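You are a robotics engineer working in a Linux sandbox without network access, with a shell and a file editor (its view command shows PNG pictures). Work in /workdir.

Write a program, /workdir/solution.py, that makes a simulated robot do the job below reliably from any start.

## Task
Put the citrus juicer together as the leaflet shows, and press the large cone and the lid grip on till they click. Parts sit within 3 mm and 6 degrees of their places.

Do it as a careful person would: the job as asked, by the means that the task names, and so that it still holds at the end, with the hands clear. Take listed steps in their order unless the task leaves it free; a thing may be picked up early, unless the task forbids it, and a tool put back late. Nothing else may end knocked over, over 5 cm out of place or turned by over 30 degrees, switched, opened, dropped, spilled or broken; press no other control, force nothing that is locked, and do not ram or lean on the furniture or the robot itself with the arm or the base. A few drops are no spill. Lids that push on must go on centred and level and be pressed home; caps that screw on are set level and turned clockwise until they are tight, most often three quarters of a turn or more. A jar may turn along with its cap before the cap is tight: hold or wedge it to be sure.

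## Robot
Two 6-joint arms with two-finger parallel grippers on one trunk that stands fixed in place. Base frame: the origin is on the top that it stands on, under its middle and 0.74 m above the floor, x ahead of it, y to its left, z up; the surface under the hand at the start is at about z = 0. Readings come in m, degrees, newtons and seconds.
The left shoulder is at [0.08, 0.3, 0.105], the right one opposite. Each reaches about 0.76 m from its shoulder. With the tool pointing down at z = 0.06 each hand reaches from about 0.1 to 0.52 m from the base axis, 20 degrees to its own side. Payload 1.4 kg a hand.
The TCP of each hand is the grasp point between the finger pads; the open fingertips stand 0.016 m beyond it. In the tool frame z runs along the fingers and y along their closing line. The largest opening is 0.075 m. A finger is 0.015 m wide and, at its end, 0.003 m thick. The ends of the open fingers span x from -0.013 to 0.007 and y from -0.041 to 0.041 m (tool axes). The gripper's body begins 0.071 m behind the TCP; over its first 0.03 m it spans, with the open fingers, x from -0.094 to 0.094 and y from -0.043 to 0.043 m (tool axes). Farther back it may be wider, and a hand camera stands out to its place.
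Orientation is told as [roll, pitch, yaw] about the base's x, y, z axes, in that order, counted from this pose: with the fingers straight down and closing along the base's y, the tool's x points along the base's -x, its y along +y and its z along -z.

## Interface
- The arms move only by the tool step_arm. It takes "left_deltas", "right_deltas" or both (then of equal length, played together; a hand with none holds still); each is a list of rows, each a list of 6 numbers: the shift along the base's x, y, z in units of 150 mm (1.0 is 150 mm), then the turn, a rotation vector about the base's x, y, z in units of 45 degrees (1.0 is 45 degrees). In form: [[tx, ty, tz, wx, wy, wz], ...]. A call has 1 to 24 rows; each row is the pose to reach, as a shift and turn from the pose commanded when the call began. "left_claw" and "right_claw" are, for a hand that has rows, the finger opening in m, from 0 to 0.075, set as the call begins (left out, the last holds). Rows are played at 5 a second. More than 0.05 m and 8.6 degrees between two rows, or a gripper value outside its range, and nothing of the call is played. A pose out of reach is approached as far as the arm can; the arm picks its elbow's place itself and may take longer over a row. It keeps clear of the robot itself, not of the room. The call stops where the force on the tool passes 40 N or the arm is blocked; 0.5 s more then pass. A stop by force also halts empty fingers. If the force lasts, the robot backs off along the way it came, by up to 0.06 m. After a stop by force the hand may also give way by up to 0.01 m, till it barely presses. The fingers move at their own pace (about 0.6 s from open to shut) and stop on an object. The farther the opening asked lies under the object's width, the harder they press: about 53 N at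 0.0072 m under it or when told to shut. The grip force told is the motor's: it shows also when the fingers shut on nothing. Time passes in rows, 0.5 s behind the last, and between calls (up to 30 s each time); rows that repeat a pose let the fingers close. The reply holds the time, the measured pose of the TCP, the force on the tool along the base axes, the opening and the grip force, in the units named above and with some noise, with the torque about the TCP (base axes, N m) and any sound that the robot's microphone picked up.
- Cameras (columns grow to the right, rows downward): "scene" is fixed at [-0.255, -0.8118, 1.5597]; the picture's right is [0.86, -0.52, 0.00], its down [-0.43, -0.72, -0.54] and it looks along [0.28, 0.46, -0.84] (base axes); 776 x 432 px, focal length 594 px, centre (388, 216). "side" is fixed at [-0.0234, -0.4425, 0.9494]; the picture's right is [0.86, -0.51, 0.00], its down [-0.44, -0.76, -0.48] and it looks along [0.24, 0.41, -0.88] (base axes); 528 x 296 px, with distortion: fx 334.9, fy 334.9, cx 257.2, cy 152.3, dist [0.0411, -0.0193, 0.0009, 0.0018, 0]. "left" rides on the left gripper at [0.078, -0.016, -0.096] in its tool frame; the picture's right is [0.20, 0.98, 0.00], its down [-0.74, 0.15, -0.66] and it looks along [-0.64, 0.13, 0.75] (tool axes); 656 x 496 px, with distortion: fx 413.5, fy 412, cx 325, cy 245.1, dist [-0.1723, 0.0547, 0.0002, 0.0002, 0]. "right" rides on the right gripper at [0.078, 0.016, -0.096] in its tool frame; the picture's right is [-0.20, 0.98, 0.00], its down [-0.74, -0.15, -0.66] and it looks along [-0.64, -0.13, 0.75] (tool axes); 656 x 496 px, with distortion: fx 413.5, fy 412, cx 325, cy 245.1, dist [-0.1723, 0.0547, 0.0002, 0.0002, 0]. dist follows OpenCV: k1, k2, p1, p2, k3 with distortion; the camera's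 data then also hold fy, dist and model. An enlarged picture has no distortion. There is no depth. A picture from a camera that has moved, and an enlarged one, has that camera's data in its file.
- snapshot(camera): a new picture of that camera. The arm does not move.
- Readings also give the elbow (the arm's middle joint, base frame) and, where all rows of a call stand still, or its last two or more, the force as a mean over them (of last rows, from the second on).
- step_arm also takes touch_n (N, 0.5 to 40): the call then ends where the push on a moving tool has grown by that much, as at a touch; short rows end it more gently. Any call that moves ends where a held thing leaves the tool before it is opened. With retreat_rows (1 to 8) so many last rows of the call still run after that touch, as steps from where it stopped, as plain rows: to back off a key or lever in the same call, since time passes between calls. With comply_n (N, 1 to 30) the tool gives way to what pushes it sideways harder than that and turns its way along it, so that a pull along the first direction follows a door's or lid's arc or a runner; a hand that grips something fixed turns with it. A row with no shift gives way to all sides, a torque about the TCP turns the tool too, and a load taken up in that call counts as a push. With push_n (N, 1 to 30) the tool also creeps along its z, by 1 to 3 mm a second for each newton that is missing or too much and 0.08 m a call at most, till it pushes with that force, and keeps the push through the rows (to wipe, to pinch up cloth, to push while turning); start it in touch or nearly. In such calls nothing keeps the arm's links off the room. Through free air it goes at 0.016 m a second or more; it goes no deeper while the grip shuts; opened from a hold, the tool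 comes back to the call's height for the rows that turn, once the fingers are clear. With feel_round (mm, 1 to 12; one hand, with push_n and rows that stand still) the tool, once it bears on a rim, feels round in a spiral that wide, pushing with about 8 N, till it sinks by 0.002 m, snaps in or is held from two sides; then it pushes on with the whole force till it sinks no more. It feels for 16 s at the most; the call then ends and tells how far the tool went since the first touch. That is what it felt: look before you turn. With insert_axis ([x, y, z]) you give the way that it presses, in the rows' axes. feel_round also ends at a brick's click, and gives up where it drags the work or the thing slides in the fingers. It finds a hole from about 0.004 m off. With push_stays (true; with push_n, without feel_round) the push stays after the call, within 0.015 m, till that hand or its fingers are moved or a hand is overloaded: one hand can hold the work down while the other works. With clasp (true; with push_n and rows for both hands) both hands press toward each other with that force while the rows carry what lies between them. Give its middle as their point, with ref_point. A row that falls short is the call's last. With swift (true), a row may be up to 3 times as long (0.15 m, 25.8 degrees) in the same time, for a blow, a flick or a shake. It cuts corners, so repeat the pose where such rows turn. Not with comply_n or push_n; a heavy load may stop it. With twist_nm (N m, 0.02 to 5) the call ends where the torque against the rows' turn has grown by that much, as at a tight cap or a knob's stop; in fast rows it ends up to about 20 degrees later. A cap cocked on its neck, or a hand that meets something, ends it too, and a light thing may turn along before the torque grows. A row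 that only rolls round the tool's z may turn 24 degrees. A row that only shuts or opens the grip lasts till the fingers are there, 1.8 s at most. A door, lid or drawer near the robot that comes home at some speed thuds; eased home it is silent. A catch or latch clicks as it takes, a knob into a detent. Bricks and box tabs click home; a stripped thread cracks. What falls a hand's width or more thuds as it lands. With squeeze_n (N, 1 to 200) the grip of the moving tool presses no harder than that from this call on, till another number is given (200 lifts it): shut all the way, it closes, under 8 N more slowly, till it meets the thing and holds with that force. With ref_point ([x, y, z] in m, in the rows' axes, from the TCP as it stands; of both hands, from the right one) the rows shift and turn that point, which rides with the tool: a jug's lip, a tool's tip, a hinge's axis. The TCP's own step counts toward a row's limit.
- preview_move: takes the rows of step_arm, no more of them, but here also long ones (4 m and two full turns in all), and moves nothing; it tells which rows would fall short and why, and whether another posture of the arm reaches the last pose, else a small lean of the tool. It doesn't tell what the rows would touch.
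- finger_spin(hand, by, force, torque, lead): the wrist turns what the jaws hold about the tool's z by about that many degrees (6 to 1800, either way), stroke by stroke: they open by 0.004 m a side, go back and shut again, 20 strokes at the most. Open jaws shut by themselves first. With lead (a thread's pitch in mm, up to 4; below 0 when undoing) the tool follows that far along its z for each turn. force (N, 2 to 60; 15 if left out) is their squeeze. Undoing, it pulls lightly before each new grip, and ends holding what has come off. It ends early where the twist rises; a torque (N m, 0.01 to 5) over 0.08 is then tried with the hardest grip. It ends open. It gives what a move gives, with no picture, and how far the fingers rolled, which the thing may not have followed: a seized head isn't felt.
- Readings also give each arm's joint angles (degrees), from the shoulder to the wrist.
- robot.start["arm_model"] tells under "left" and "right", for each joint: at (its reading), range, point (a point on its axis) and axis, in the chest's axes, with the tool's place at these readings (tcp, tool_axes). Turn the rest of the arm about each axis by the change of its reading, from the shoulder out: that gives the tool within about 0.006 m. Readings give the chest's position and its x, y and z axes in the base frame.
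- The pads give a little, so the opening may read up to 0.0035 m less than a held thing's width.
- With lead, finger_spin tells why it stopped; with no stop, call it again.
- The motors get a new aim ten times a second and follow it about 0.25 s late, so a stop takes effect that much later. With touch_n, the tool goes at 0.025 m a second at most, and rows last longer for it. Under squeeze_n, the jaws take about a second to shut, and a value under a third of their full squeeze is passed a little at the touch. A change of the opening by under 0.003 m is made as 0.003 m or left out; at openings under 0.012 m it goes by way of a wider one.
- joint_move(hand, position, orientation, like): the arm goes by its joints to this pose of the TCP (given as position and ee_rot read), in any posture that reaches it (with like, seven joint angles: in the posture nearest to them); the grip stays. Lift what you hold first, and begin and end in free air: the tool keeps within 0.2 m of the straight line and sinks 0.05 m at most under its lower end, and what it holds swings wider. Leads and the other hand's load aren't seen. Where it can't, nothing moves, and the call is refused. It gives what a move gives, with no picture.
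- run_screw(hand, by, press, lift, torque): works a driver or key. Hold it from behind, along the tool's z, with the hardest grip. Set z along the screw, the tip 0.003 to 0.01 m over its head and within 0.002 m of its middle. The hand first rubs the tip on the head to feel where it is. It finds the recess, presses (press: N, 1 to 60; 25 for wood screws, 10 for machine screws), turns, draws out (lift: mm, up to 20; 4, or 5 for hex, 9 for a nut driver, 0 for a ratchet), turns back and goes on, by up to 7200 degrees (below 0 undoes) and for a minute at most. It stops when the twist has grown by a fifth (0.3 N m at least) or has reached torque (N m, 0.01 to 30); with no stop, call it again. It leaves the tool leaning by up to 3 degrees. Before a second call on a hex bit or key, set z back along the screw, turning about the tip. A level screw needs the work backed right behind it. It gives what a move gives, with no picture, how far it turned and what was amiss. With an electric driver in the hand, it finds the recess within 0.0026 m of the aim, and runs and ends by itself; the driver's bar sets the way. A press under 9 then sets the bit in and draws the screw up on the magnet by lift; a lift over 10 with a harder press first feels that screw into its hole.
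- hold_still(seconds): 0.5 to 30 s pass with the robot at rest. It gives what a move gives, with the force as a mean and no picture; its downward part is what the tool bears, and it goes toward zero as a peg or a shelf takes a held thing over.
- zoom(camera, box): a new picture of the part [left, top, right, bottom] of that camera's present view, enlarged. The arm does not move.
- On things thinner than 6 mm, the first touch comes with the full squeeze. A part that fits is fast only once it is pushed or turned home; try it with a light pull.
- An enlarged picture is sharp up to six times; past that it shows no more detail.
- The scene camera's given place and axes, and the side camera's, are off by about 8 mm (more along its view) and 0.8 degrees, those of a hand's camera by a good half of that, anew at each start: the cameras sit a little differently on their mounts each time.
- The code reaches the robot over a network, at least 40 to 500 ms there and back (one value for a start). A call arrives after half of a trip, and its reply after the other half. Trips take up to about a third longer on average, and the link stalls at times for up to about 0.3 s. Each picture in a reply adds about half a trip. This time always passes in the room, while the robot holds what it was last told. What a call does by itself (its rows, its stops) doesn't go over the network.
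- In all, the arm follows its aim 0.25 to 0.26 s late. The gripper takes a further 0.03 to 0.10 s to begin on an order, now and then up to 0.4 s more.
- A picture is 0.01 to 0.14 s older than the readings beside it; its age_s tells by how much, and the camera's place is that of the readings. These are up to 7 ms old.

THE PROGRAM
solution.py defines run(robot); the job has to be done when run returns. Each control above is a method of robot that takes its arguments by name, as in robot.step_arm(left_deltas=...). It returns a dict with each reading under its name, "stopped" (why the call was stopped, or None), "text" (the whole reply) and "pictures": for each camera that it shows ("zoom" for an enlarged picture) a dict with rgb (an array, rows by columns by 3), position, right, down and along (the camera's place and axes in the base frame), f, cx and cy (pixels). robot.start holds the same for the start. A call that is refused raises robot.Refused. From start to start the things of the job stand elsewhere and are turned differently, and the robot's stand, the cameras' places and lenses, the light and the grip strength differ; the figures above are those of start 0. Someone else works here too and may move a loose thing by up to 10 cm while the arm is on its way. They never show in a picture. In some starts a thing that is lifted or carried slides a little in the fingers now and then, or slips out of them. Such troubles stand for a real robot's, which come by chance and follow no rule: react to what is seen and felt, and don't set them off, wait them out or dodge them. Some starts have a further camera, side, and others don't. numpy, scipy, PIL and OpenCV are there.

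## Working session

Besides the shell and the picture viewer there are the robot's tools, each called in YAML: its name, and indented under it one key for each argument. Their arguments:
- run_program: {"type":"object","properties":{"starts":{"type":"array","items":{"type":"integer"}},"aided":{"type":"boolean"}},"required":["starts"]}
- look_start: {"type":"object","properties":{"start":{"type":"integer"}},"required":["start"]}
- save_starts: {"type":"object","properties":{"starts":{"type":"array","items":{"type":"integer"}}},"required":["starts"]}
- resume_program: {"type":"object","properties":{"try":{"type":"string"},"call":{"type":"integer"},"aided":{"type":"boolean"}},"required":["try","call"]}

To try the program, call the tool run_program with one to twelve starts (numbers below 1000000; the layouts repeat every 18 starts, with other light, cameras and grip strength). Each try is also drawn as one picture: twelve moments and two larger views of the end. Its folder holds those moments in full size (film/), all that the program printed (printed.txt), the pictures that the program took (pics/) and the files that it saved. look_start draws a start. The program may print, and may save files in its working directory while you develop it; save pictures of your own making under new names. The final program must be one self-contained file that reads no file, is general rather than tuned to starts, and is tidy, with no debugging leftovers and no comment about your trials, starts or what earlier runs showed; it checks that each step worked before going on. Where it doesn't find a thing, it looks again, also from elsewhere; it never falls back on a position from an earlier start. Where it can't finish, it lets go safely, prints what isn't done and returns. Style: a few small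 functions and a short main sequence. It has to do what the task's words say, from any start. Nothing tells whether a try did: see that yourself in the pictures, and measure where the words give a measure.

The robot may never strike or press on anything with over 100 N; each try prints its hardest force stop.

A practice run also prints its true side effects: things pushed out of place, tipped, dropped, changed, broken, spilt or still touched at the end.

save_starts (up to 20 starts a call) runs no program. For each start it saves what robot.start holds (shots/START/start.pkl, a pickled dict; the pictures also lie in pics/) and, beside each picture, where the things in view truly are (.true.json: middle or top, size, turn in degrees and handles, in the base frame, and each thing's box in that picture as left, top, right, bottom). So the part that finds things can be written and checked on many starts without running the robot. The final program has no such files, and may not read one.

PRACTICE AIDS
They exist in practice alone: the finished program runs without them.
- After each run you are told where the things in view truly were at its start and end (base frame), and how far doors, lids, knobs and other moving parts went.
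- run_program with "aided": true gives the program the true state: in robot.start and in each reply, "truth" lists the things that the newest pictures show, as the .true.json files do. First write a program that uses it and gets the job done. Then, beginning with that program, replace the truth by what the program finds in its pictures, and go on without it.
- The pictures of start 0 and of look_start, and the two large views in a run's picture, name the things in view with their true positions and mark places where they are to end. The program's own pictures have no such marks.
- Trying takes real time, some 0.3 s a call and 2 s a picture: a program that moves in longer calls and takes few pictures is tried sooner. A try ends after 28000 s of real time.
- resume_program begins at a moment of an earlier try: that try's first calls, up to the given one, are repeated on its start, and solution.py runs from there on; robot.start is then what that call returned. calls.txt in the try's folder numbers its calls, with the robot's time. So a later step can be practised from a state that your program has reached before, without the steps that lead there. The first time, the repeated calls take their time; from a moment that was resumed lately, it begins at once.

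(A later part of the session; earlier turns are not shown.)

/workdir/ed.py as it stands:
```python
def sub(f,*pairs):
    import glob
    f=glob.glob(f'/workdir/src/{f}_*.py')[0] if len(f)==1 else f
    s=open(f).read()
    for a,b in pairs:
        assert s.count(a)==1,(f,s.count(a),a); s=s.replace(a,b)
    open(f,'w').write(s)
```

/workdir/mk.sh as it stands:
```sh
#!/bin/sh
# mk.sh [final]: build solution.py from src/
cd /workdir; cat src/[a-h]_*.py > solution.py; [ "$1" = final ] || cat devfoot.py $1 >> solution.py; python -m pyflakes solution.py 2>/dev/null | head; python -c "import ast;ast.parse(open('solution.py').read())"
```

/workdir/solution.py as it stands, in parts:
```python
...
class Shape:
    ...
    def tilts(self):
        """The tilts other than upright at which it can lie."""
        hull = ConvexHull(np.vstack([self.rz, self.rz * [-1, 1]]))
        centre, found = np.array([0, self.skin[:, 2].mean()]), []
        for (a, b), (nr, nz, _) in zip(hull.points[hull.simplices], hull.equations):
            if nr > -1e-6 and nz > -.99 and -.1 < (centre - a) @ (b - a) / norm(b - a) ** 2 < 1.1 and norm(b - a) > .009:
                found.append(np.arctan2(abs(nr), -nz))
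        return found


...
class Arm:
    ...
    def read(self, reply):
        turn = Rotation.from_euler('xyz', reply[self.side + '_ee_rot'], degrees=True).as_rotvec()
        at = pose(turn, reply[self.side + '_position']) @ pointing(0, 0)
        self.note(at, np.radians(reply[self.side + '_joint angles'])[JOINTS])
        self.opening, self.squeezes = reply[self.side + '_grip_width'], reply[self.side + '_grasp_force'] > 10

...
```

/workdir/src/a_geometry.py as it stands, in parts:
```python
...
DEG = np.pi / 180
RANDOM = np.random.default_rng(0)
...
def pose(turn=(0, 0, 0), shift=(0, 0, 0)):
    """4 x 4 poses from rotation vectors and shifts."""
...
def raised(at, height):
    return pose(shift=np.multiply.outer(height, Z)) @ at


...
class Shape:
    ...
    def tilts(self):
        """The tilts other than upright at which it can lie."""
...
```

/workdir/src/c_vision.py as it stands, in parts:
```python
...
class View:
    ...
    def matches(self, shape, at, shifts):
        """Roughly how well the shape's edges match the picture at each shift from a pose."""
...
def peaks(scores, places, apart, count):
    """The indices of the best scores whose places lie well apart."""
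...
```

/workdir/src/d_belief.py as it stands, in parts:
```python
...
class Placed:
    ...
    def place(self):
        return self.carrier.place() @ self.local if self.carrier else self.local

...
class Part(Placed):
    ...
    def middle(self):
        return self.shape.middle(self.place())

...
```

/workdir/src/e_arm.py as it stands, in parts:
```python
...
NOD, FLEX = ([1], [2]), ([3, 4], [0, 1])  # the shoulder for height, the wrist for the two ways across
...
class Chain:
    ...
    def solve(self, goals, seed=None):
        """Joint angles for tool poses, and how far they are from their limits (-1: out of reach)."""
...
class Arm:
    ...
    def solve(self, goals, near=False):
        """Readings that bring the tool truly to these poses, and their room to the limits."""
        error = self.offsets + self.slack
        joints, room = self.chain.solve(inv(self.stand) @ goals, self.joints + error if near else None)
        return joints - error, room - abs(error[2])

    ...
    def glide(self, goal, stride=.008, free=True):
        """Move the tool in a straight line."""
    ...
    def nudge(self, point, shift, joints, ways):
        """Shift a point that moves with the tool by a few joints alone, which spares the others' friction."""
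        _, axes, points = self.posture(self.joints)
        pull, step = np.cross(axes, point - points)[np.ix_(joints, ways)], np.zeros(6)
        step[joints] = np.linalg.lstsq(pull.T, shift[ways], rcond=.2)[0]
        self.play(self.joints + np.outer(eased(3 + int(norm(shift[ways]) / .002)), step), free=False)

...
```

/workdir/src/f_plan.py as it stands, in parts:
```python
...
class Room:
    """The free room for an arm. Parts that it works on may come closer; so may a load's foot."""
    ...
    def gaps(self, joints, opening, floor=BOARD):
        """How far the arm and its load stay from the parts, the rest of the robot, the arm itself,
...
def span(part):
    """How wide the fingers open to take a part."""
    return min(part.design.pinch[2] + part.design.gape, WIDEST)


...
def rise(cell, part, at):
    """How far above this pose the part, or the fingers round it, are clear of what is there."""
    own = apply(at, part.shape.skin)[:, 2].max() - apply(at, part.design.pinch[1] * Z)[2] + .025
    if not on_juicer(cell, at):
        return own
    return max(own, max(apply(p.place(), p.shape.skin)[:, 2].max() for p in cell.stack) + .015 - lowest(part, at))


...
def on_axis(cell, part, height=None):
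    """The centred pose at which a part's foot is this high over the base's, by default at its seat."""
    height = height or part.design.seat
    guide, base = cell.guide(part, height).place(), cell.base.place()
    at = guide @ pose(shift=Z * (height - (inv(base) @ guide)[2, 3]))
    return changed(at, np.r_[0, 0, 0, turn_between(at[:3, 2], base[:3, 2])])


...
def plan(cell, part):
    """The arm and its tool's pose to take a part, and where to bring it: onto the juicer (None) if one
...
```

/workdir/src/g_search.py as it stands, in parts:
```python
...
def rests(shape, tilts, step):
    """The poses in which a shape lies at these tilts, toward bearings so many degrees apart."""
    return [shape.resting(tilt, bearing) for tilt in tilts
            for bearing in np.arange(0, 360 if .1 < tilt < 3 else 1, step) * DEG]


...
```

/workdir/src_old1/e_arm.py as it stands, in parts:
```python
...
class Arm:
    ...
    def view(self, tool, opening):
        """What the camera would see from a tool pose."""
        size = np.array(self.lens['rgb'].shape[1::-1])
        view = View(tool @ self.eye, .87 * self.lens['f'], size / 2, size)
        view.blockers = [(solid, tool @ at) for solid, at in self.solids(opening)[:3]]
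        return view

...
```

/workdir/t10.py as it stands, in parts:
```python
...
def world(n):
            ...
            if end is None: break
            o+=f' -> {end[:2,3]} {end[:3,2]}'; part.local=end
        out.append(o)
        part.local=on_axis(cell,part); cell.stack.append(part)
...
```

```bash
cd /workdir && python - <<'EOF'
from ed import sub
sub('g',('''    """The poses on the table at which a shape best matches a view."""''','''    """The poses on the table at which a shape best matches a view, a few for each way in which it may lie."""'''),
("""    found, poses = [], rests(shape, [0, 15 * DEG, *shape.tilts()] if fallen else [0], 20)
""","""    kinds = [(rests(shape, [tilt], 20), []) for tilt in ([0, 15 * DEG, *shape.tilts()] if fallen else [0])]
"""),
("""            for rest in poses:
                scores = view.matches(shape, pose(shift=places.mean(0)) @ rest, places - places.mean(0))
                found += [(scores[i], pose(shift=places[i]) @ rest) for i in peaks(scores, places, .012, 2)]
    return [at for _, at in sorted(found, key=lambda sighting: -sighting[0])[:8 if fallen else 4]]
""","""            for poses, found in kinds:
                for rest in poses:
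                    scores = view.matches(shape, pose(shift=places.mean(0)) @ rest, places - places.mean(0))
                    found += [(scores[i], pose(shift=places[i]) @ rest) for i in peaks(scores, places, .012, 2)]
    return [at for _, found in kinds for _, at in sorted(found, key=lambda sighting: -sighting[0])[:4]]
"""))
sub('e',('''    def settle(self, goal''','''    def lift(self, height, free=True):
        """Raise the tool: straight up as far as it reaches, and the rest by the shoulder."""
        heights = np.linspace(0, height, 9)
        straight = heights[self.solve(raised(self.place(), heights), near=True)[1] > 0].max(initial=0)
        self.glide(raised(self.place(), straight), free=free)
        if straight < height:
            self.nudge(self.place()[:3, 3], Z * (height - straight), *NOD)

    def settle(self, goal'''))
sub('h',("arm.glide(raised(arm.place(), high), free=False)","arm.lift(high, free=False)"),
("arm.glide(raised(arm.place(), high))","arm.lift(high)"),
("arm.glide(raised(arm.place(), rise(arm.cell, part, part.place())))","arm.lift(rise(arm.cell, part, part.place()))"),
("arm.glide(raised(arm.place(), rise(cell, part, part.place())), free=False)","arm.lift(rise(cell, part, part.place()), free=False)"),
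("arm.glide(raised(arm.place(), .03), free=False)","arm.lift(.03, free=False)"))
sub('f',("""    ends, rated = [None],""","""    takes *= 1 - 1.5 * cell.whim * RANDOM.random((2, 1))
    ends, rated = [None],"""))
EOF
cat > t58.py <<'EOF'
from t10 import *
for xy in [(.136,-.202),(.11,-.2),(.15,-.25),(.11,-.13),(.17,-.28),(.12,.2),(.16,.26)]:
    cell=world(0); t0=time.time()
    for part in cell.steps[:5]:
        cell.spots.append(part.middle()*[1,1,0]); part.local=on_axis(cell,part); cell.stack.append(part)
    part=cell.steps[5]; part.local=pose(shift=[*xy,0]); o=str(xy)
    try:
      for _ in range(3):
        arm,take,end=plan(cell,part); cell.spots.append(part.middle()*[1,1,0])
        q=arm.solve(take)[0]
        o+=f" {arm.side[0]} tilt {np.degrees(np.arccos(-take[2,2])):.0f} q {np.degrees(q).round()} gaps {(Room(arm,[part],alone=True).gaps(q,span(part),-.01)*1e3).round()}"
        if end is None: break
        o+=f'\n      -> {end[:2,3]} {end[:3,2]}'; part.local=end
    except Setback as e: o+=str(e)
    print(o,round(time.time()-t0))
EOF
python t58.py
```

```text
(0.136, -0.202) l tilt 40 q [ 75.  35.  88.  27.  63. -37.] gaps [ 13.  14. 219.  15. 362.] 9
(0.11, -0.2) l tilt 45 q [ 80.  27. 104.   7.  72. -18.] gaps [ 12.  11. 204.   8. 404.] 9
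(0.15, -0.25) r tilt 5 q [ 13. -22. 147.  59.  88.  28.] gaps [ 14. 219.  16.  17. 302.]
      -> [ 0.3  -0.35] [0. 0. 1.] r tilt 30 q [-13. -22. 147.  26.  91.   2.] gaps [ 14. 191.  40.  23. 240.] 73
(0.11, -0.13) l tilt 30 q [ 83.  21. 106.  23.  86.  -7.] gaps [ 14.  37. 212.  15. 419.] 7
(0.17, -0.28) r tilt 0 q [ -1. -25. 147.  58.  90.  29.] gaps [ 15. 207.  20.  17. 302.]
      -> [ 0.3  -0.35] [0. 0. 1.] r tilt 30 q [-13. -22. 147.  26.  91.   2.] gaps [ 14. 191.  40.  23. 240.] 69
(0.12, 0.2) r tilt 40 q [ 77.  34.  90.  25.  64. -36.] gaps [ 13.  10. 219.  15. 378.] 8
(0.16, 0.26) l tilt 0 q [ 11. -26. 148.  58.  90.  26.] gaps [ 14. 219.  15.  17. 309.]
      -> [0.33 0.19] [0. 0. 1.] l tilt 30 q [ 22. -11. 139.  22.  86.  -7.] gaps [ 14. 216.  86.  23. 204.] 62
```

```bash
cd /workdir && sed -i 's/near=True)\[1\] > 0\].max(initial=0)/near=True)[1] > -.5].max(initial=0)/' src/e_arm.py && ls runs | sed 's/_.*//' | uniq -c | tr '\n' ' '; grep -H "SETBACK" runs/02[3-79]*/out.txt runs/030*/out.txt | sed -E 's/.*SETBACK //; s/stopped in row [0-9]+ \((left|right) hand\)//; s/[0-9.]+/N/g' | cut -c1-70 | sort | uniq -c | sort -rn | head -50; grep -H "slipped" runs/02[3-79]*/out.txt runs/030*/out.txt | cut -c1-90
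```

```text
      1 002       1 003       2 004       1 005       3 006       1 007       1 008       1 009       2 010       2 011       1 012       1 013      10 014       2 015       2 016       2 017       1 018       4 019       1 020       3 021       6 022      12 023      12 024      12 025      12 026      12 027      12 028      12 029      12 030       1 031      13 the lid grip is not where it was
     10 the jug is not where it was
      9 a pose is out of reach
      6 the small cone is not where it was
      6 the lid does not sit right
      6 : the arm was blocked; the commanded pose is now the measured one
      5 the lid slipped out
      4 giving up
      3 the strainer slipped out
      3 the pulp disc is not where it was
      3 the juicer is not where it was
      3 the collar is not where it was
      3 the base is not where it was
      2 the strainer is not where it was
      2 the large cone has left its place
      2 the jug does not go on
      2 something keeps the fingers from the lid grip
      1 the pulp disc does not go on
      1 the lid is not where it was
      1 the lid grip slipped out
      1 the lid grip has left its place
      1 the large cone is not where it was
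      1 the jug slipped out
      1 no way is free
runs/024_start80/out.txt:!! SETBACK the strainer slipped out
runs/024_start86/out.txt:!! SETBACK the strainer slipped out
runs/025_start52/out.txt:!! SETBACK the jug slipped out
runs/025_start95/out.txt:!! SETBACK the lid slipped out
runs/025_start95/out.txt:!! SETBACK the lid slipped out
runs/026_start111/out.txt:!! SETBACK the lid slipped out
runs/027_start118/out.txt:!! SETBACK the lid slipped out
runs/027_start131/out.txt:!! SETBACK the lid grip slipped out
runs/027_start135/out.txt:!! SETBACK the strainer slipped out
runs/029_start162/out.txt:!! SETBACK the lid slipped out
```

```bash
cd /workdir && for r in 024_start80 024_start86 025_start52 026_start111 027_start118 027_start131 027_start135 029_start162; do echo "--- $r"; grep -B4 -m1 "slipped" runs/$r/out.txt | grep -v "^   p" | sed -E "s/ +/ /g" | cut -c1-230; done
```

```text
--- 024_start80
#322 t637 r n6 [ 274.9 -376. 55.7] F [1 0 0] w 23.4 
#323 t639 r n6 [ 274.4 -375.5 55.5] F [0 0 1] w 23.4 
#324 t641 r n6 [ 274.7 -375.6 55.6] F [ 0 -1 1] w 2.9 
#325 t642 r n9 [ 277.8 -376.9 91. ] F [ 0 2 -2] w 0.0 ['stopped in row 8 (right hand): the held thing left the tool; the commanded pose is now the measured one']
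!! SETBACK the strainer slipped out
--- 024_start86
#195 t440 l n7 [ 194.7 -181.2 53.6] F [ 0 -2 1] w 23.6 
#196 t442 l n6 [ 195.1 -181. 53.5] F [ 0 1 -1] w 3.2 
#197 t444 l n9 [ 196.4 -183.8 80.6] F [ 1 -1 -2] w 0.0 ['stopped in row 9 (left hand): the held thing left the tool; the commanded pose is now the measured one']
!! SETBACK the strainer slipped out
--- 025_start52
#112 t264 l n7 [206.9 482.7 61.2] F [0 0 0] w 54.0 
#113 t266 l n6 [207.7 483. 61.2] F [-1 1 0] w 54.0 
#114 t268 l n6 [207.6 483. 61.2] F [0 1 0] w 34.8 
#115 t271 l n15 [211.9 488.8 139.8] F [0 0 0] w 0.0 ['stopped in row 12 (left hand): the held thing left the tool; the commanded pose is now the measured one']
!! SETBACK the jug slipped out
--- 026_start111
#388 t850 r n9 [ 316.1 -261.5 114.5] F [ 0 -1 -2] w 12.5 
== insert right
#390 t854 r n18 [ 365. -256.2 219.6] F [-1 0 -1] w 0.0 ['stopped in row 7 (right hand): the held thing left the tool; the commanded pose is now the measured one']
!! SETBACK the lid slipped out
--- 027_start118
#429 t872 r n9 [ 427.9 -214.5 111. ] F [ 1 0 -1] w 12.6 
== insert right
#431 t876 r n18 [ 486.4 -200.1 230. ] F [1 0 0] w 0.0 ['stopped in row 7 (right hand): the held thing left the tool; the commanded pose is now the measured one']
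!! SETBACK the lid slipped out
--- 027_start131
#480 t1243 r n19 [ 443.3 -405.2 176.3] F [ 1 0 -1] w 30.8 
#481 t1248 r n19 [ 428.1 -307.7 288.4] F [ 1 -1 -1] w 30.8 
#482 t1253 r n18 [210.8 38.8 288. ] F [-1 1 -1] w 30.8 
#483 t1255 r n18 [264.1 89.4 201.7] F [ 1 -1 0] w 0.0 ['heard: thud', 'stopped in row 7 (right hand): the held thing left the tool; the commanded pose is now the measured one']
!! SETBACK the lid grip slipped out
--- 027_start135
#241 t537 r n9 [ 268. -235.5 84. ] F [ 2 0 -2] w 3.5 
== insert right
#243 t540 r n18 [ 269.6 -234.6 113.7] F [ 0 0 -1] w 0.0 ['stopped in row 5 (right hand): the held thing left the tool; the commanded pose is now the measured one']
!! SETBACK the strainer slipped out
--- 029_start162
#442 t1039 r n9 [ 409.7 -193.6 110.3] F [ 1 1 -1] w 12.6 
== insert right
#444 t1046 r n19 [ 382.6 -202. 254. ] F [1 1 2] w 0.0 ['heard: thud', 'stopped in row 10 (right hand): the held thing left the tool; the commanded pose is now the measured one']
!! SETBACK the lid slipped out
```

```bash
cd /workdir && grep -H "left its place\|does not sit\|does not go on\|giving up\|no way\|keeps the" runs/02[3-79]*/out.txt runs/030*/out.txt | sed 's/runs.//; s/.out.txt:!! SETBACK//' | uniq -c; ./mk.sh final; awk 'length>120' solution.py | cut -c1-150; python -m pyflakes solution.py; python -m pycodestyle --max-line-length=120 solution.py 2>/dev/null | head -20
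```

```text
      1 023_start59 giving up
      1 023_start60 the lid grip has left its place
      1 023_start63 the jug does not go on
      1 024_start73 the large cone has left its place
      1 024_start80 the jug does not go on
      1 024_start80 the pulp disc does not go on
      1 025_start90 the lid does not sit right
      1 025_start90 the large cone has left its place
      5 025_start95 the lid does not sit right
      1 025_start95 giving up
      1 026_start113 no way is free
      1 027_start142 something keeps the fingers from the lid grip
      1 029_start167 giving up
      1 029_start168 something keeps the fingers from the lid grip
      1 030_start180 giving up
            if nr > -1e-6 and nz > -.99 and -.1 < (centre - a) @ (b - a) / norm(b - a) ** 2 < 1.1 and norm(b - a) > .009:
python3.13: No module named pyflakes
```

```bash
cd /workdir && for r in 027_start142 029_start168; do echo "--- $r"; grep -B22 -A3 -m1 "keeps the" runs/$r/out.txt | sed -E "s/ +/ /g" | cut -c1-150; done
```

```text
--- 027_start142
 p197 r lid grip: ok 0.66 n136 inn [0. 0. 0.] 0.0 sd 100.1 err [175.8 298.3 -13.8] tilt 62.7/0
 detect right lid grip True 0.66
== plan lid grip right tilt 50.5 to (array([244.4, -78.2, 8. ]), array([0., 0., 1.]))
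== pick right lid grip 
#506 t1179 r n20 [655.6 -0.6 105.8] F [-3 1 11] w 52.1 
 p198 r lid grip: ok 0.47 n69 inn [-4.3 8.2 4.3] 2.9 sd 3.0 err [175.1 293.1 -6.8] tilt 63.7/0
#508 t1184 r n17 [655.2 1.4 104.2] F [-7 0 10] w 51.8 
#509 t1188 r n17 [655.3 1.6 104.2] F [-10 -3 7] w 52.1 
#510 t1193 r n17 [655.4 1.7 104.4] F [-12 -4 6] w 51.8 
#511 t1197 r n17 [655.6 1.6 104.4] F [-12 -4 5] w 51.8 
#512 t1201 r n17 [655.5 1.6 104.4] F [-11 -4 5] w 51.8 
#513 t1205 r n17 [655.2 1.4 104.4] F [-6 -1 9] w 52.1 
 p199 r lid grip: ok 0.46 n50 inn [-3.8 1.7 1.2] 0.6 sd 1.8 err [175. 291.4 -6.9] tilt 63.8/0
#515 t1210 r n16 [656.2 2.8 103.7] F [-15 -3 12] w 52.1 
 p200 r lid grip: NO 0.34 n25 inn [-0.4 0.8 0.9] 0.1 sd 1.6 err [175. 291.4 -6.9] tilt 63.8/0
#517 t1216 r n24 [656.1 2.7 103.4] F [-15 -4 14] w 51.8 
#518 t1222 r n24 [656.1 2.7 103.5] F [-13 -3 12] w 52.1 
#519 t1228 r n24 [656.3 2.6 103.3] F [-16 -5 12] w 52.1 
#520 t1233 r n24 [656.2 2.7 103.3] F [-16 -4 13] w 52.1 
#521 t1239 r n24 [656.1 2.5 103.1] F [-12 -2 14] w 52.1 
#522 t1244 r n24 [656.2 2.4 103. ] F [-17 -6 13] w 52.1 
#523 t1248 r n13 [656.3 3.7 146.1] F [-5 -3 -3] w 52.1 
!! SETBACK something keeps the fingers from the lid grip
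== seek 
== examine lid grip
#524 t1252 r n13 [621.4 -41.2 115.8] F [6 4 1] w 52.1 
--- 029_start168
#460 t1140 l n6 [286.8 390.2 293.8] F [0 0 0] w 74.5 
#461 t1145 r n20 [ 372.3 -218.1 114.8] F [0 1 0] w 75.1 
 p182 r lid grip: ok 0.87 n182 inn [0. 0. 0.] 0.0 sd 100.1 err [ 4.9 2.8 -1.1] tilt 0.5/0
 detect right lid grip False 0.87
== plan lid grip left tilt 40.4 to None
== pick left lid grip 
#463 t1155 r n18 [ 298.2 -383.1 296.8] F [ 0 -1 1] w 75.1 
#464 t1161 l n24 [214.8 95.2 291.1] F [-3 1 -4] w 52.4 
#465 t1167 l n23 [ 410.2 -206.8 66.6] F [ 2 -4 1] w 52.4 
 p183 l lid grip: ok 0.84 n212 inn [ 0.2 4.9 -0. ] 0.7 sd 3.4 err [5.2 3. 0. ] tilt 0.6/0
#467 t1170 l n9 [ 412.3 -203. 45.1] F [-2 2 -2] w 52.4 
#468 t1173 l n7 [ 413.6 -204.1 51.3] F [ 1 -2 0] w 52.4 
 p184 l lid grip: ok 0.82 n213 inn [-0.8 1. -0.4] 0.3 sd 1.2 err [5. 3. 0.3] tilt 0.7/0
#470 t1176 l n7 [ 412.3 -202.8 34.2] F [ 3 -4 0] w 52.4 
 p185 l lid grip: ok 0.72 n217 inn [-0.6 0.9 -0.4] 0.2 sd 1.0 err [4.8 3. 0.4] tilt 0.7/0
#472 t1180 l n7 [ 413.6 -204.2 31.4] F [-1 2 0] w 52.4 
#473 t1182 l n7 [ 413.5 -204.1 31.1] F [ 1 -2 0] w 52.4 
#474 t1184 l n7 [ 413.3 -204.3 31.3] F [ 2 -2 1] w 52.4 
#475 t1187 l n7 [ 413. -203.2 29.7] F [0 0 0] w 52.4 
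#476 t1189 l n8 [ 412.5 -201.8 26.8] F [ 3 -5 0] w 52.4 
#477 t1192 l n7 [ 412.2 -203.1 27.2] F [ 4 -5 0] w 52.4 
#478 t1194 l n9 [ 412.7 -203.7 61.5] F [ 1 -2 2] w 52.4 
!! SETBACK something keeps the fingers from the lid grip
== seek 
== examine lid grip
#479 t1198 l n11 [ 378. -152.6 109.6] F [ 1 0 -1] w 52.4 
```

```bash
cd /workdir && grep -B60 -m1 "plan lid grip right tilt 50.5" runs/027_start142/out.txt | sed -E "s/ +/ /g" | cut -c1-130; diff src_old7/g_search.py src/g_search.py | head -80
```

```text
 p184 r strainer: ok 0.70 n243 inn [ 0.9 -0.7 1.3] 0.1 sd 2.4 err [14.3 -7.4 -0.8] tilt 0.0/0 true [ 0. 0. 119.5]
 p185 l large cone: ok 0.73 n29 inn [-0.7 -0.6 -0.6] 0.2 sd 1.8 err [14.4 -7.1 -1.2] tilt 0.3/0 true [ 0. 0. 142.3]
 p185 l strainer: ok 0.52 n97 inn [ 0.3 -0. 0.3] 0.2 sd 2.3 err [14.5 -7.3 -0.8] tilt 0.1/0 true [ 0. 0. 119.5]
 p185 l lid: ok 0.47 n338 inn [0.1 0.2 0. ] 0.2 sd 5.2 err [14.2 -7. -0.1] tilt 2.3/2 true [ -3. 3. 206.5]
 p186 r large cone: ok 0.69 n166 inn [ 0.1 -1. 2.9] 0.3 sd 0.9 err [14.6 -6.9 -1.2] tilt 0.2/0 true [ 0. 0. 142.3]
 p186 r strainer: ok 0.70 n255 inn [-0.1 -0.6 0.6] 0.2 sd 1.8 err [14.7 -7. -1.2] tilt 0.1/0 true [ 0. 0. 119.5]
 p186 r lid: ok 0.40 n449 inn [-0.5 -0.3 -0.4] 0.4 sd 1.3 err [14.7 -7. -0.6] tilt 2.3/2 true [ -3. 3. 206.5]
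== line_up left 
 p187 l large cone: ok 0.68 n28 inn [-0. -0.1 -0.1] 0.0 sd 0.6 err [14.5 -6.9 -1.2] tilt 0.2/0 true [ 0. 0. 142.3]
 p187 l strainer: ok 0.54 n94 inn [0.1 0. 0.1] 0.1 sd 0.8 err [14.8 -6.9 -1.2] tilt 0.1/0 true [ 0. 0. 119.5]
 p187 l lid: ok 0.48 n338 inn [ 0. 0.1 -0.2] 0.2 sd 1.3 err [14.7 -7. -1.2] tilt 2.2/2 true [ -3. 3. 207.5]
 p188 r large cone: ok 0.70 n165 inn [-0.1 -0.6 2.1] 0.3 sd 0.6 err [14.6 -6.8 -1.2] tilt 0.2/0 true [ 0. 0. 142.3]
 p188 r strainer: ok 0.70 n254 inn [ 0. -0. 0.1] 0.1 sd 0.7 err [14.9 -6.9 -1.2] tilt 0.1/0 true [ 0. 0. 119.5]
 p188 r lid: ok 0.41 n449 inn [-0.2 0. -0.7] 0.3 sd 0.8 err [14.8 -7. -1.2] tilt 2.2/2 true [ -3. 3. 207.5]
#482 t1099 l n14 [391.2 94.6 248.7] F [-2 0 -2] w 12.5 load [ -0.7 1.4 166.1] [-0.7 0.4] 
#483 t1101 l n6 [391.7 94.6 249. ] F [-1 1 -2] w 12.5 load [ 0.1 1.2 166.4] [-0.9 0.5] 
 p189 l large cone: ok 0.68 n77 inn [0.5 0.2 0.9] 0.4 sd 1.4 err [14.6 -6.8 -1.2] tilt 0.2/0 true [ 0. 0. 142.3]
 p189 l strainer: ok 0.53 n128 inn [ 0. 0.1 -0.1] 0.0 sd 0.9 err [14.9 -6.8 -1.2] tilt 0.1/0 true [ 0. 0. 119.5]
 p189 l lid: ok 0.46 n338 inn [ 0.1 0. -0.2] 0.3 sd 1.3 err [15.2 -7.5 -0.9] tilt 0.8/1 true [ -2. 1. 167.5]
 p190 r large cone: ok 0.51 n164 inn [-0.1 -0.3 1.3] 0.3 sd 0.8 err [14.7 -6.7 -1.2] tilt 0.3/0 true [ 0. 0. 142.3]
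 p190 r strainer: ok 0.60 n245 inn [ 0.1 -0.1 -0. ] 0.2 sd 0.6 err [14.9 -6.8 -1.3] tilt 0.1/0 true [ 0. 0. 119.5]
 p190 r lid: ok 0.47 n440 inn [-0.1 -0.3 -0.9] 0.3 sd 1.0 err [15.3 -7.6 -1.2] tilt 0.9/1 true [ -2. 1. 167.5]
#486 t1105 l n6 [393.2 93.4 244.5] F [-1 1 -3] w 12.5 load [ 0.5 0.5 161.7] [-0.1 0.3] 
#487 t1108 l n7 [391.4 94.3 249.2] F [ 0 -1 0] w 12.5 load [ -0.3 0.9 166.5] [-0.8 0.7] 
#488 t1110 l n6 [392.7 94. 246.8] F [ 1 -1 0] w 12.5 load [ 0.4 0.8 164.1] [-0.5 0.5] 
== lower left 
#489 t1113 l n10 [395.2 92.1 237.6] F [ 0 0 -1] w 12.5 load [ 1.2 0.1 154.7] [ 0.7 -0.4] 
#490 t1115 l n8 [394. 93.3 234.7] F [-2 0 -1] w 12.5 load [ 1.6 0.5 152. ] [-0.3 0.2] 
 p191 l large cone: ok 0.71 n95 inn [-0.8 -0.1 0.6] 0.3 sd 1.0 err [14.7 -6.8 -1.2] tilt 0.3/0 true [ 0. 0. 142.3]
 p191 l strainer: NO 0.39 n139 inn [-0. 0.1 0. ] 0.1 sd 0.7 err [14.9 -6.8 -1.2] tilt 0.1/0 true [ 0. 0. 119.5]
 p191 l lid: ok 0.50 n295 inn [ 0. 0.2 -0.3] 0.3 sd 1.3 err [14.4 -7.3 -1.1] tilt 0.4/1 true [ 1. 1. 153.5]
 p192 r large cone: ok 0.53 n164 inn [-0.1 -0.4 1.5] 0.2 sd 0.8 err [14.7 -6.7 -1.2] tilt 0.3/0 true [ 0. 0. 142.3]
 p192 r strainer: ok 0.57 n243 inn [ 0. -0.1 -0.1] 0.1 sd 0.6 err [14.9 -6.8 -1.3] tilt 0.0/0 true [ 0. 0. 119.5]
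 p192 r lid: ok 0.46 n398 inn [-0.5 -0.3 -0.7] 0.1 sd 0.9 err [14.7 -7.5 -1.5] tilt 0.4/1 true [ 1. 1. 153.5]
 misfit lid 0.5 [ 1.1 -0.2 -0.3] [-0.4 0.3]
== centre left
 p193 l strainer: NO 0.38 n138 inn [-0.1 -0. 0. ] 0.1 sd 0.6 err [14.9 -6.8 -1.2] tilt 0.0/0 true [ 0. 0. 119.5]
 p193 l lid: ok 0.50 n295 inn [-0. 0.2 -0.3] 0.0 sd 0.5 err [14.7 -7.5 -1.4] tilt 0.4/1 true [ 1. 1. 153.5]
 p194 r strainer: ok 0.58 n242 inn [-0. 0.5 0.2] 0.1 sd 0.5 err [14.9 -6.8 -1.2] tilt 0.0/0 true [ 0. 0. 119.5]
 p194 r lid: ok 0.46 n397 inn [-0.1 0.5 -0.6] 0.1 sd 0.5 err [14.7 -7.6 -1.4] tilt 0.5/1 true [ 1. 1. 153.5]
#495 t1120 l n6 [394.3 94. 234.4] F [-2 1 -4] w 12.5 load [ 1.8 1. 151.7] [-0.3 0.4] 
== release left base
#496 t1121 l n2 [393.7 94. 234.1] F [-1 1 -2] w 12.5 load [ 1.1 1.2 151.3] [-0.3 0.2] 
#497 t1124 l n6 [393.4 94. 233.9] F [1 0 1] w 24.8 
#498 t1127 l n13 [395. 93.1 296.8] F [ 0 1 -3] w 24.8 
 p195 l large cone: NO 0.00 n4 inn [0. 0. 0.] 0.0 sd 1.6 err [14.6 -6.8 -1.2] tilt 0.3/0 true [ 0. 0. 142.3]
 p195 l strainer: NO 0.32 n62 inn [ 2.9 -0.2 -0.4] 0.7 sd 1.7 err [14.9 -6.8 -1.2] tilt 0.0/0 true [ 0. 0. 119.5]
 p195 l lid: ok 0.46 n194 inn [-0.7 -0.8 0.5] 0.4 sd 2.8 err [13.9 -7.5 -1.8] tilt 0.6/0 true [ 0. 1. 152.5]
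 p196 r large cone: ok 0.52 n165 inn [-0.1 -0.2 1.6] 0.3 sd 0.7 err [14.7 -6.7 -1.2] tilt 0.3/0 true [ 0. 0. 142.3]
 p196 r strainer: ok 0.56 n242 inn [-0. -0.1 -0.1] 0.1 sd 0.5 err [14.9 -6.8 -1.2] tilt 0.0/0 true [ 0. 0. 119.5]
 p196 r lid: ok 0.47 n429 inn [-0.6 0.8 -0.4] 0.6 sd 1.4 err [14.3 -8. -1.2] tilt 0.3/0 true [ 0. 1. 152.5]
 misfit lid 0.3 [-0.5 -0.2 -1.1] [-0.3 0.3]
== seek 
== examine lid grip
#501 t1134 l n21 [311.4 380.7 306.1] F [-2 0 -3] w 24.8 
#502 t1136 l n6 [311.5 380.6 306.1] F [1 0 0] w 74.6 
#503 t1141 r n14 [ 433.2 -109.8 246.6] F [-3 0 -3] w 74.9 
#504 t1144 r n13 [551.4 -49.7 120.5] F [-5 -2 -1] w 74.9 
 p197 r lid grip: ok 0.66 n136 inn [0. 0. 0.] 0.0 sd 100.1 err [175.8 298.3 -13.8] tilt 62.7/0
 detect right lid grip True 0.66
== plan lid grip right tilt 50.5 to (array([244.4, -78.2, 8. ]), array([0., 0., 1.]))
5a6
> FAR = .6  # the leaflet's drawings look like parts that lie farther ahead than this
16c17
<     """The poses on the table at which a shape best matches a view."""
---
>     """The poses on the table at which a shape best matches a view, a few for each way in which it may lie."""
18c19
<     found, poses = [], rests(shape, [0, 15 * DEG, *shape.tilts()] if fallen else [0], 20)
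---
>     kinds = [(rests(shape, [tilt], 20), []) for tilt in ([0, 15 * DEG, *shape.tilts()] if fallen else [0])]
23,26c24,28
<             for rest in poses:
<                 scores = view.matches(shape, pose(shift=places.mean(0)) @ rest, places - places.mean(0))
<                 found += [(scores[i], pose(shift=places[i]) @ rest) for i in peaks(scores, places, .012, 2)]
<     return [at for _, at in sorted(found, key=lambda sighting: -sighting[0])[:8 if fallen else 4]]
---
>             for poses, found in kinds:
>                 for rest in poses:
>                     scores = view.matches(shape, pose(shift=places.mean(0)) @ rest, places - places.mean(0))
>                     found += [(scores[i], pose(shift=places[i]) @ rest) for i in peaks(scores, places, .012, 2)]
>     return [at for _, found in kinds for _, at in sorted(found, key=lambda sighting: -sighting[0])[:4]]
52a55
>                     and (fallen or expected or shape.middle(found.at)[0] < FAR)
```

```bash
cd /workdir && python - <<'EOF'
from ed import sub
sub('a',("""            if nr > -1e-6 and nz > -.99 and -.1 < (centre - a) @ (b - a) / norm(b - a) ** 2 < 1.1 and norm(b - a) > .009:
""","""            side = norm(b - a)
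            if nr > -1e-6 and nz > -.99 and side > .009 and -.1 < (centre - a) @ (b - a) / side ** 2 < 1.1:
"""))
import glob
fs=sorted(glob.glob('src/[a-h]_*.py'))
for f in fs:
    t=open(f).read().rstrip('\n')+'\n'
    open(f,'w').write(t+('\n\n' if f!=fs[-1] else ''))
EOF
cat > unused.py <<'EOF'
import ast,re,collections
s=open('solution.py').read(); t=ast.parse(s)
words=collections.Counter(re.findall(r'\w+',s))
for n in ast.walk(t):
    names=[]
    if isinstance(n,(ast.FunctionDef,ast.ClassDef)): names=[n.name]
    elif isinstance(n,ast.Name) and isinstance(n.ctx,ast.Store): names=[n.id]
    elif isinstance(n,ast.Attribute) and isinstance(n.ctx,ast.Store): names=[n.attr]
    elif isinstance(n,ast.alias): names=[n.asname or n.name]
    for x in names:
        if words[x]<2: print('unused',x)
    if isinstance(n,ast.FunctionDef):
        st={m.id for m in ast.walk(n) if isinstance(m,ast.Name) and isinstance(m.ctx,ast.Store)}|{a.arg for a in n.args.args}
        ld={m.id for m in ast.walk(n) if isinstance(m,ast.Name) and isinstance(m.ctx,ast.Load)}
        for x in st-ld-{'_','self'}: print('unused local',n.name,x)
EOF
./mk.sh final; python unused.py; awk 'length>120' solution.py; ./mk.sh; python t10.py 0 5 2>&1 | cut -c1-250
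```

```text
unused run
0 [ 0.4 -0. ] shaft l30 | jug l35 | colla l30 | strai r30 | pulp l30 | small r30 | large l35 | lid r45 | lid r40 48
5 [0.41 0.01] shaft l30 | jug l35 | colla l30 | strai r30 | pulp l30 | small l30 | large l35 | lid r45 | lid r35 -> [0.34 0.13] [0.87 0.5  0.  ] l21 -> [0.34 0.13] [0.47 0.82 0.34] l30 297
```

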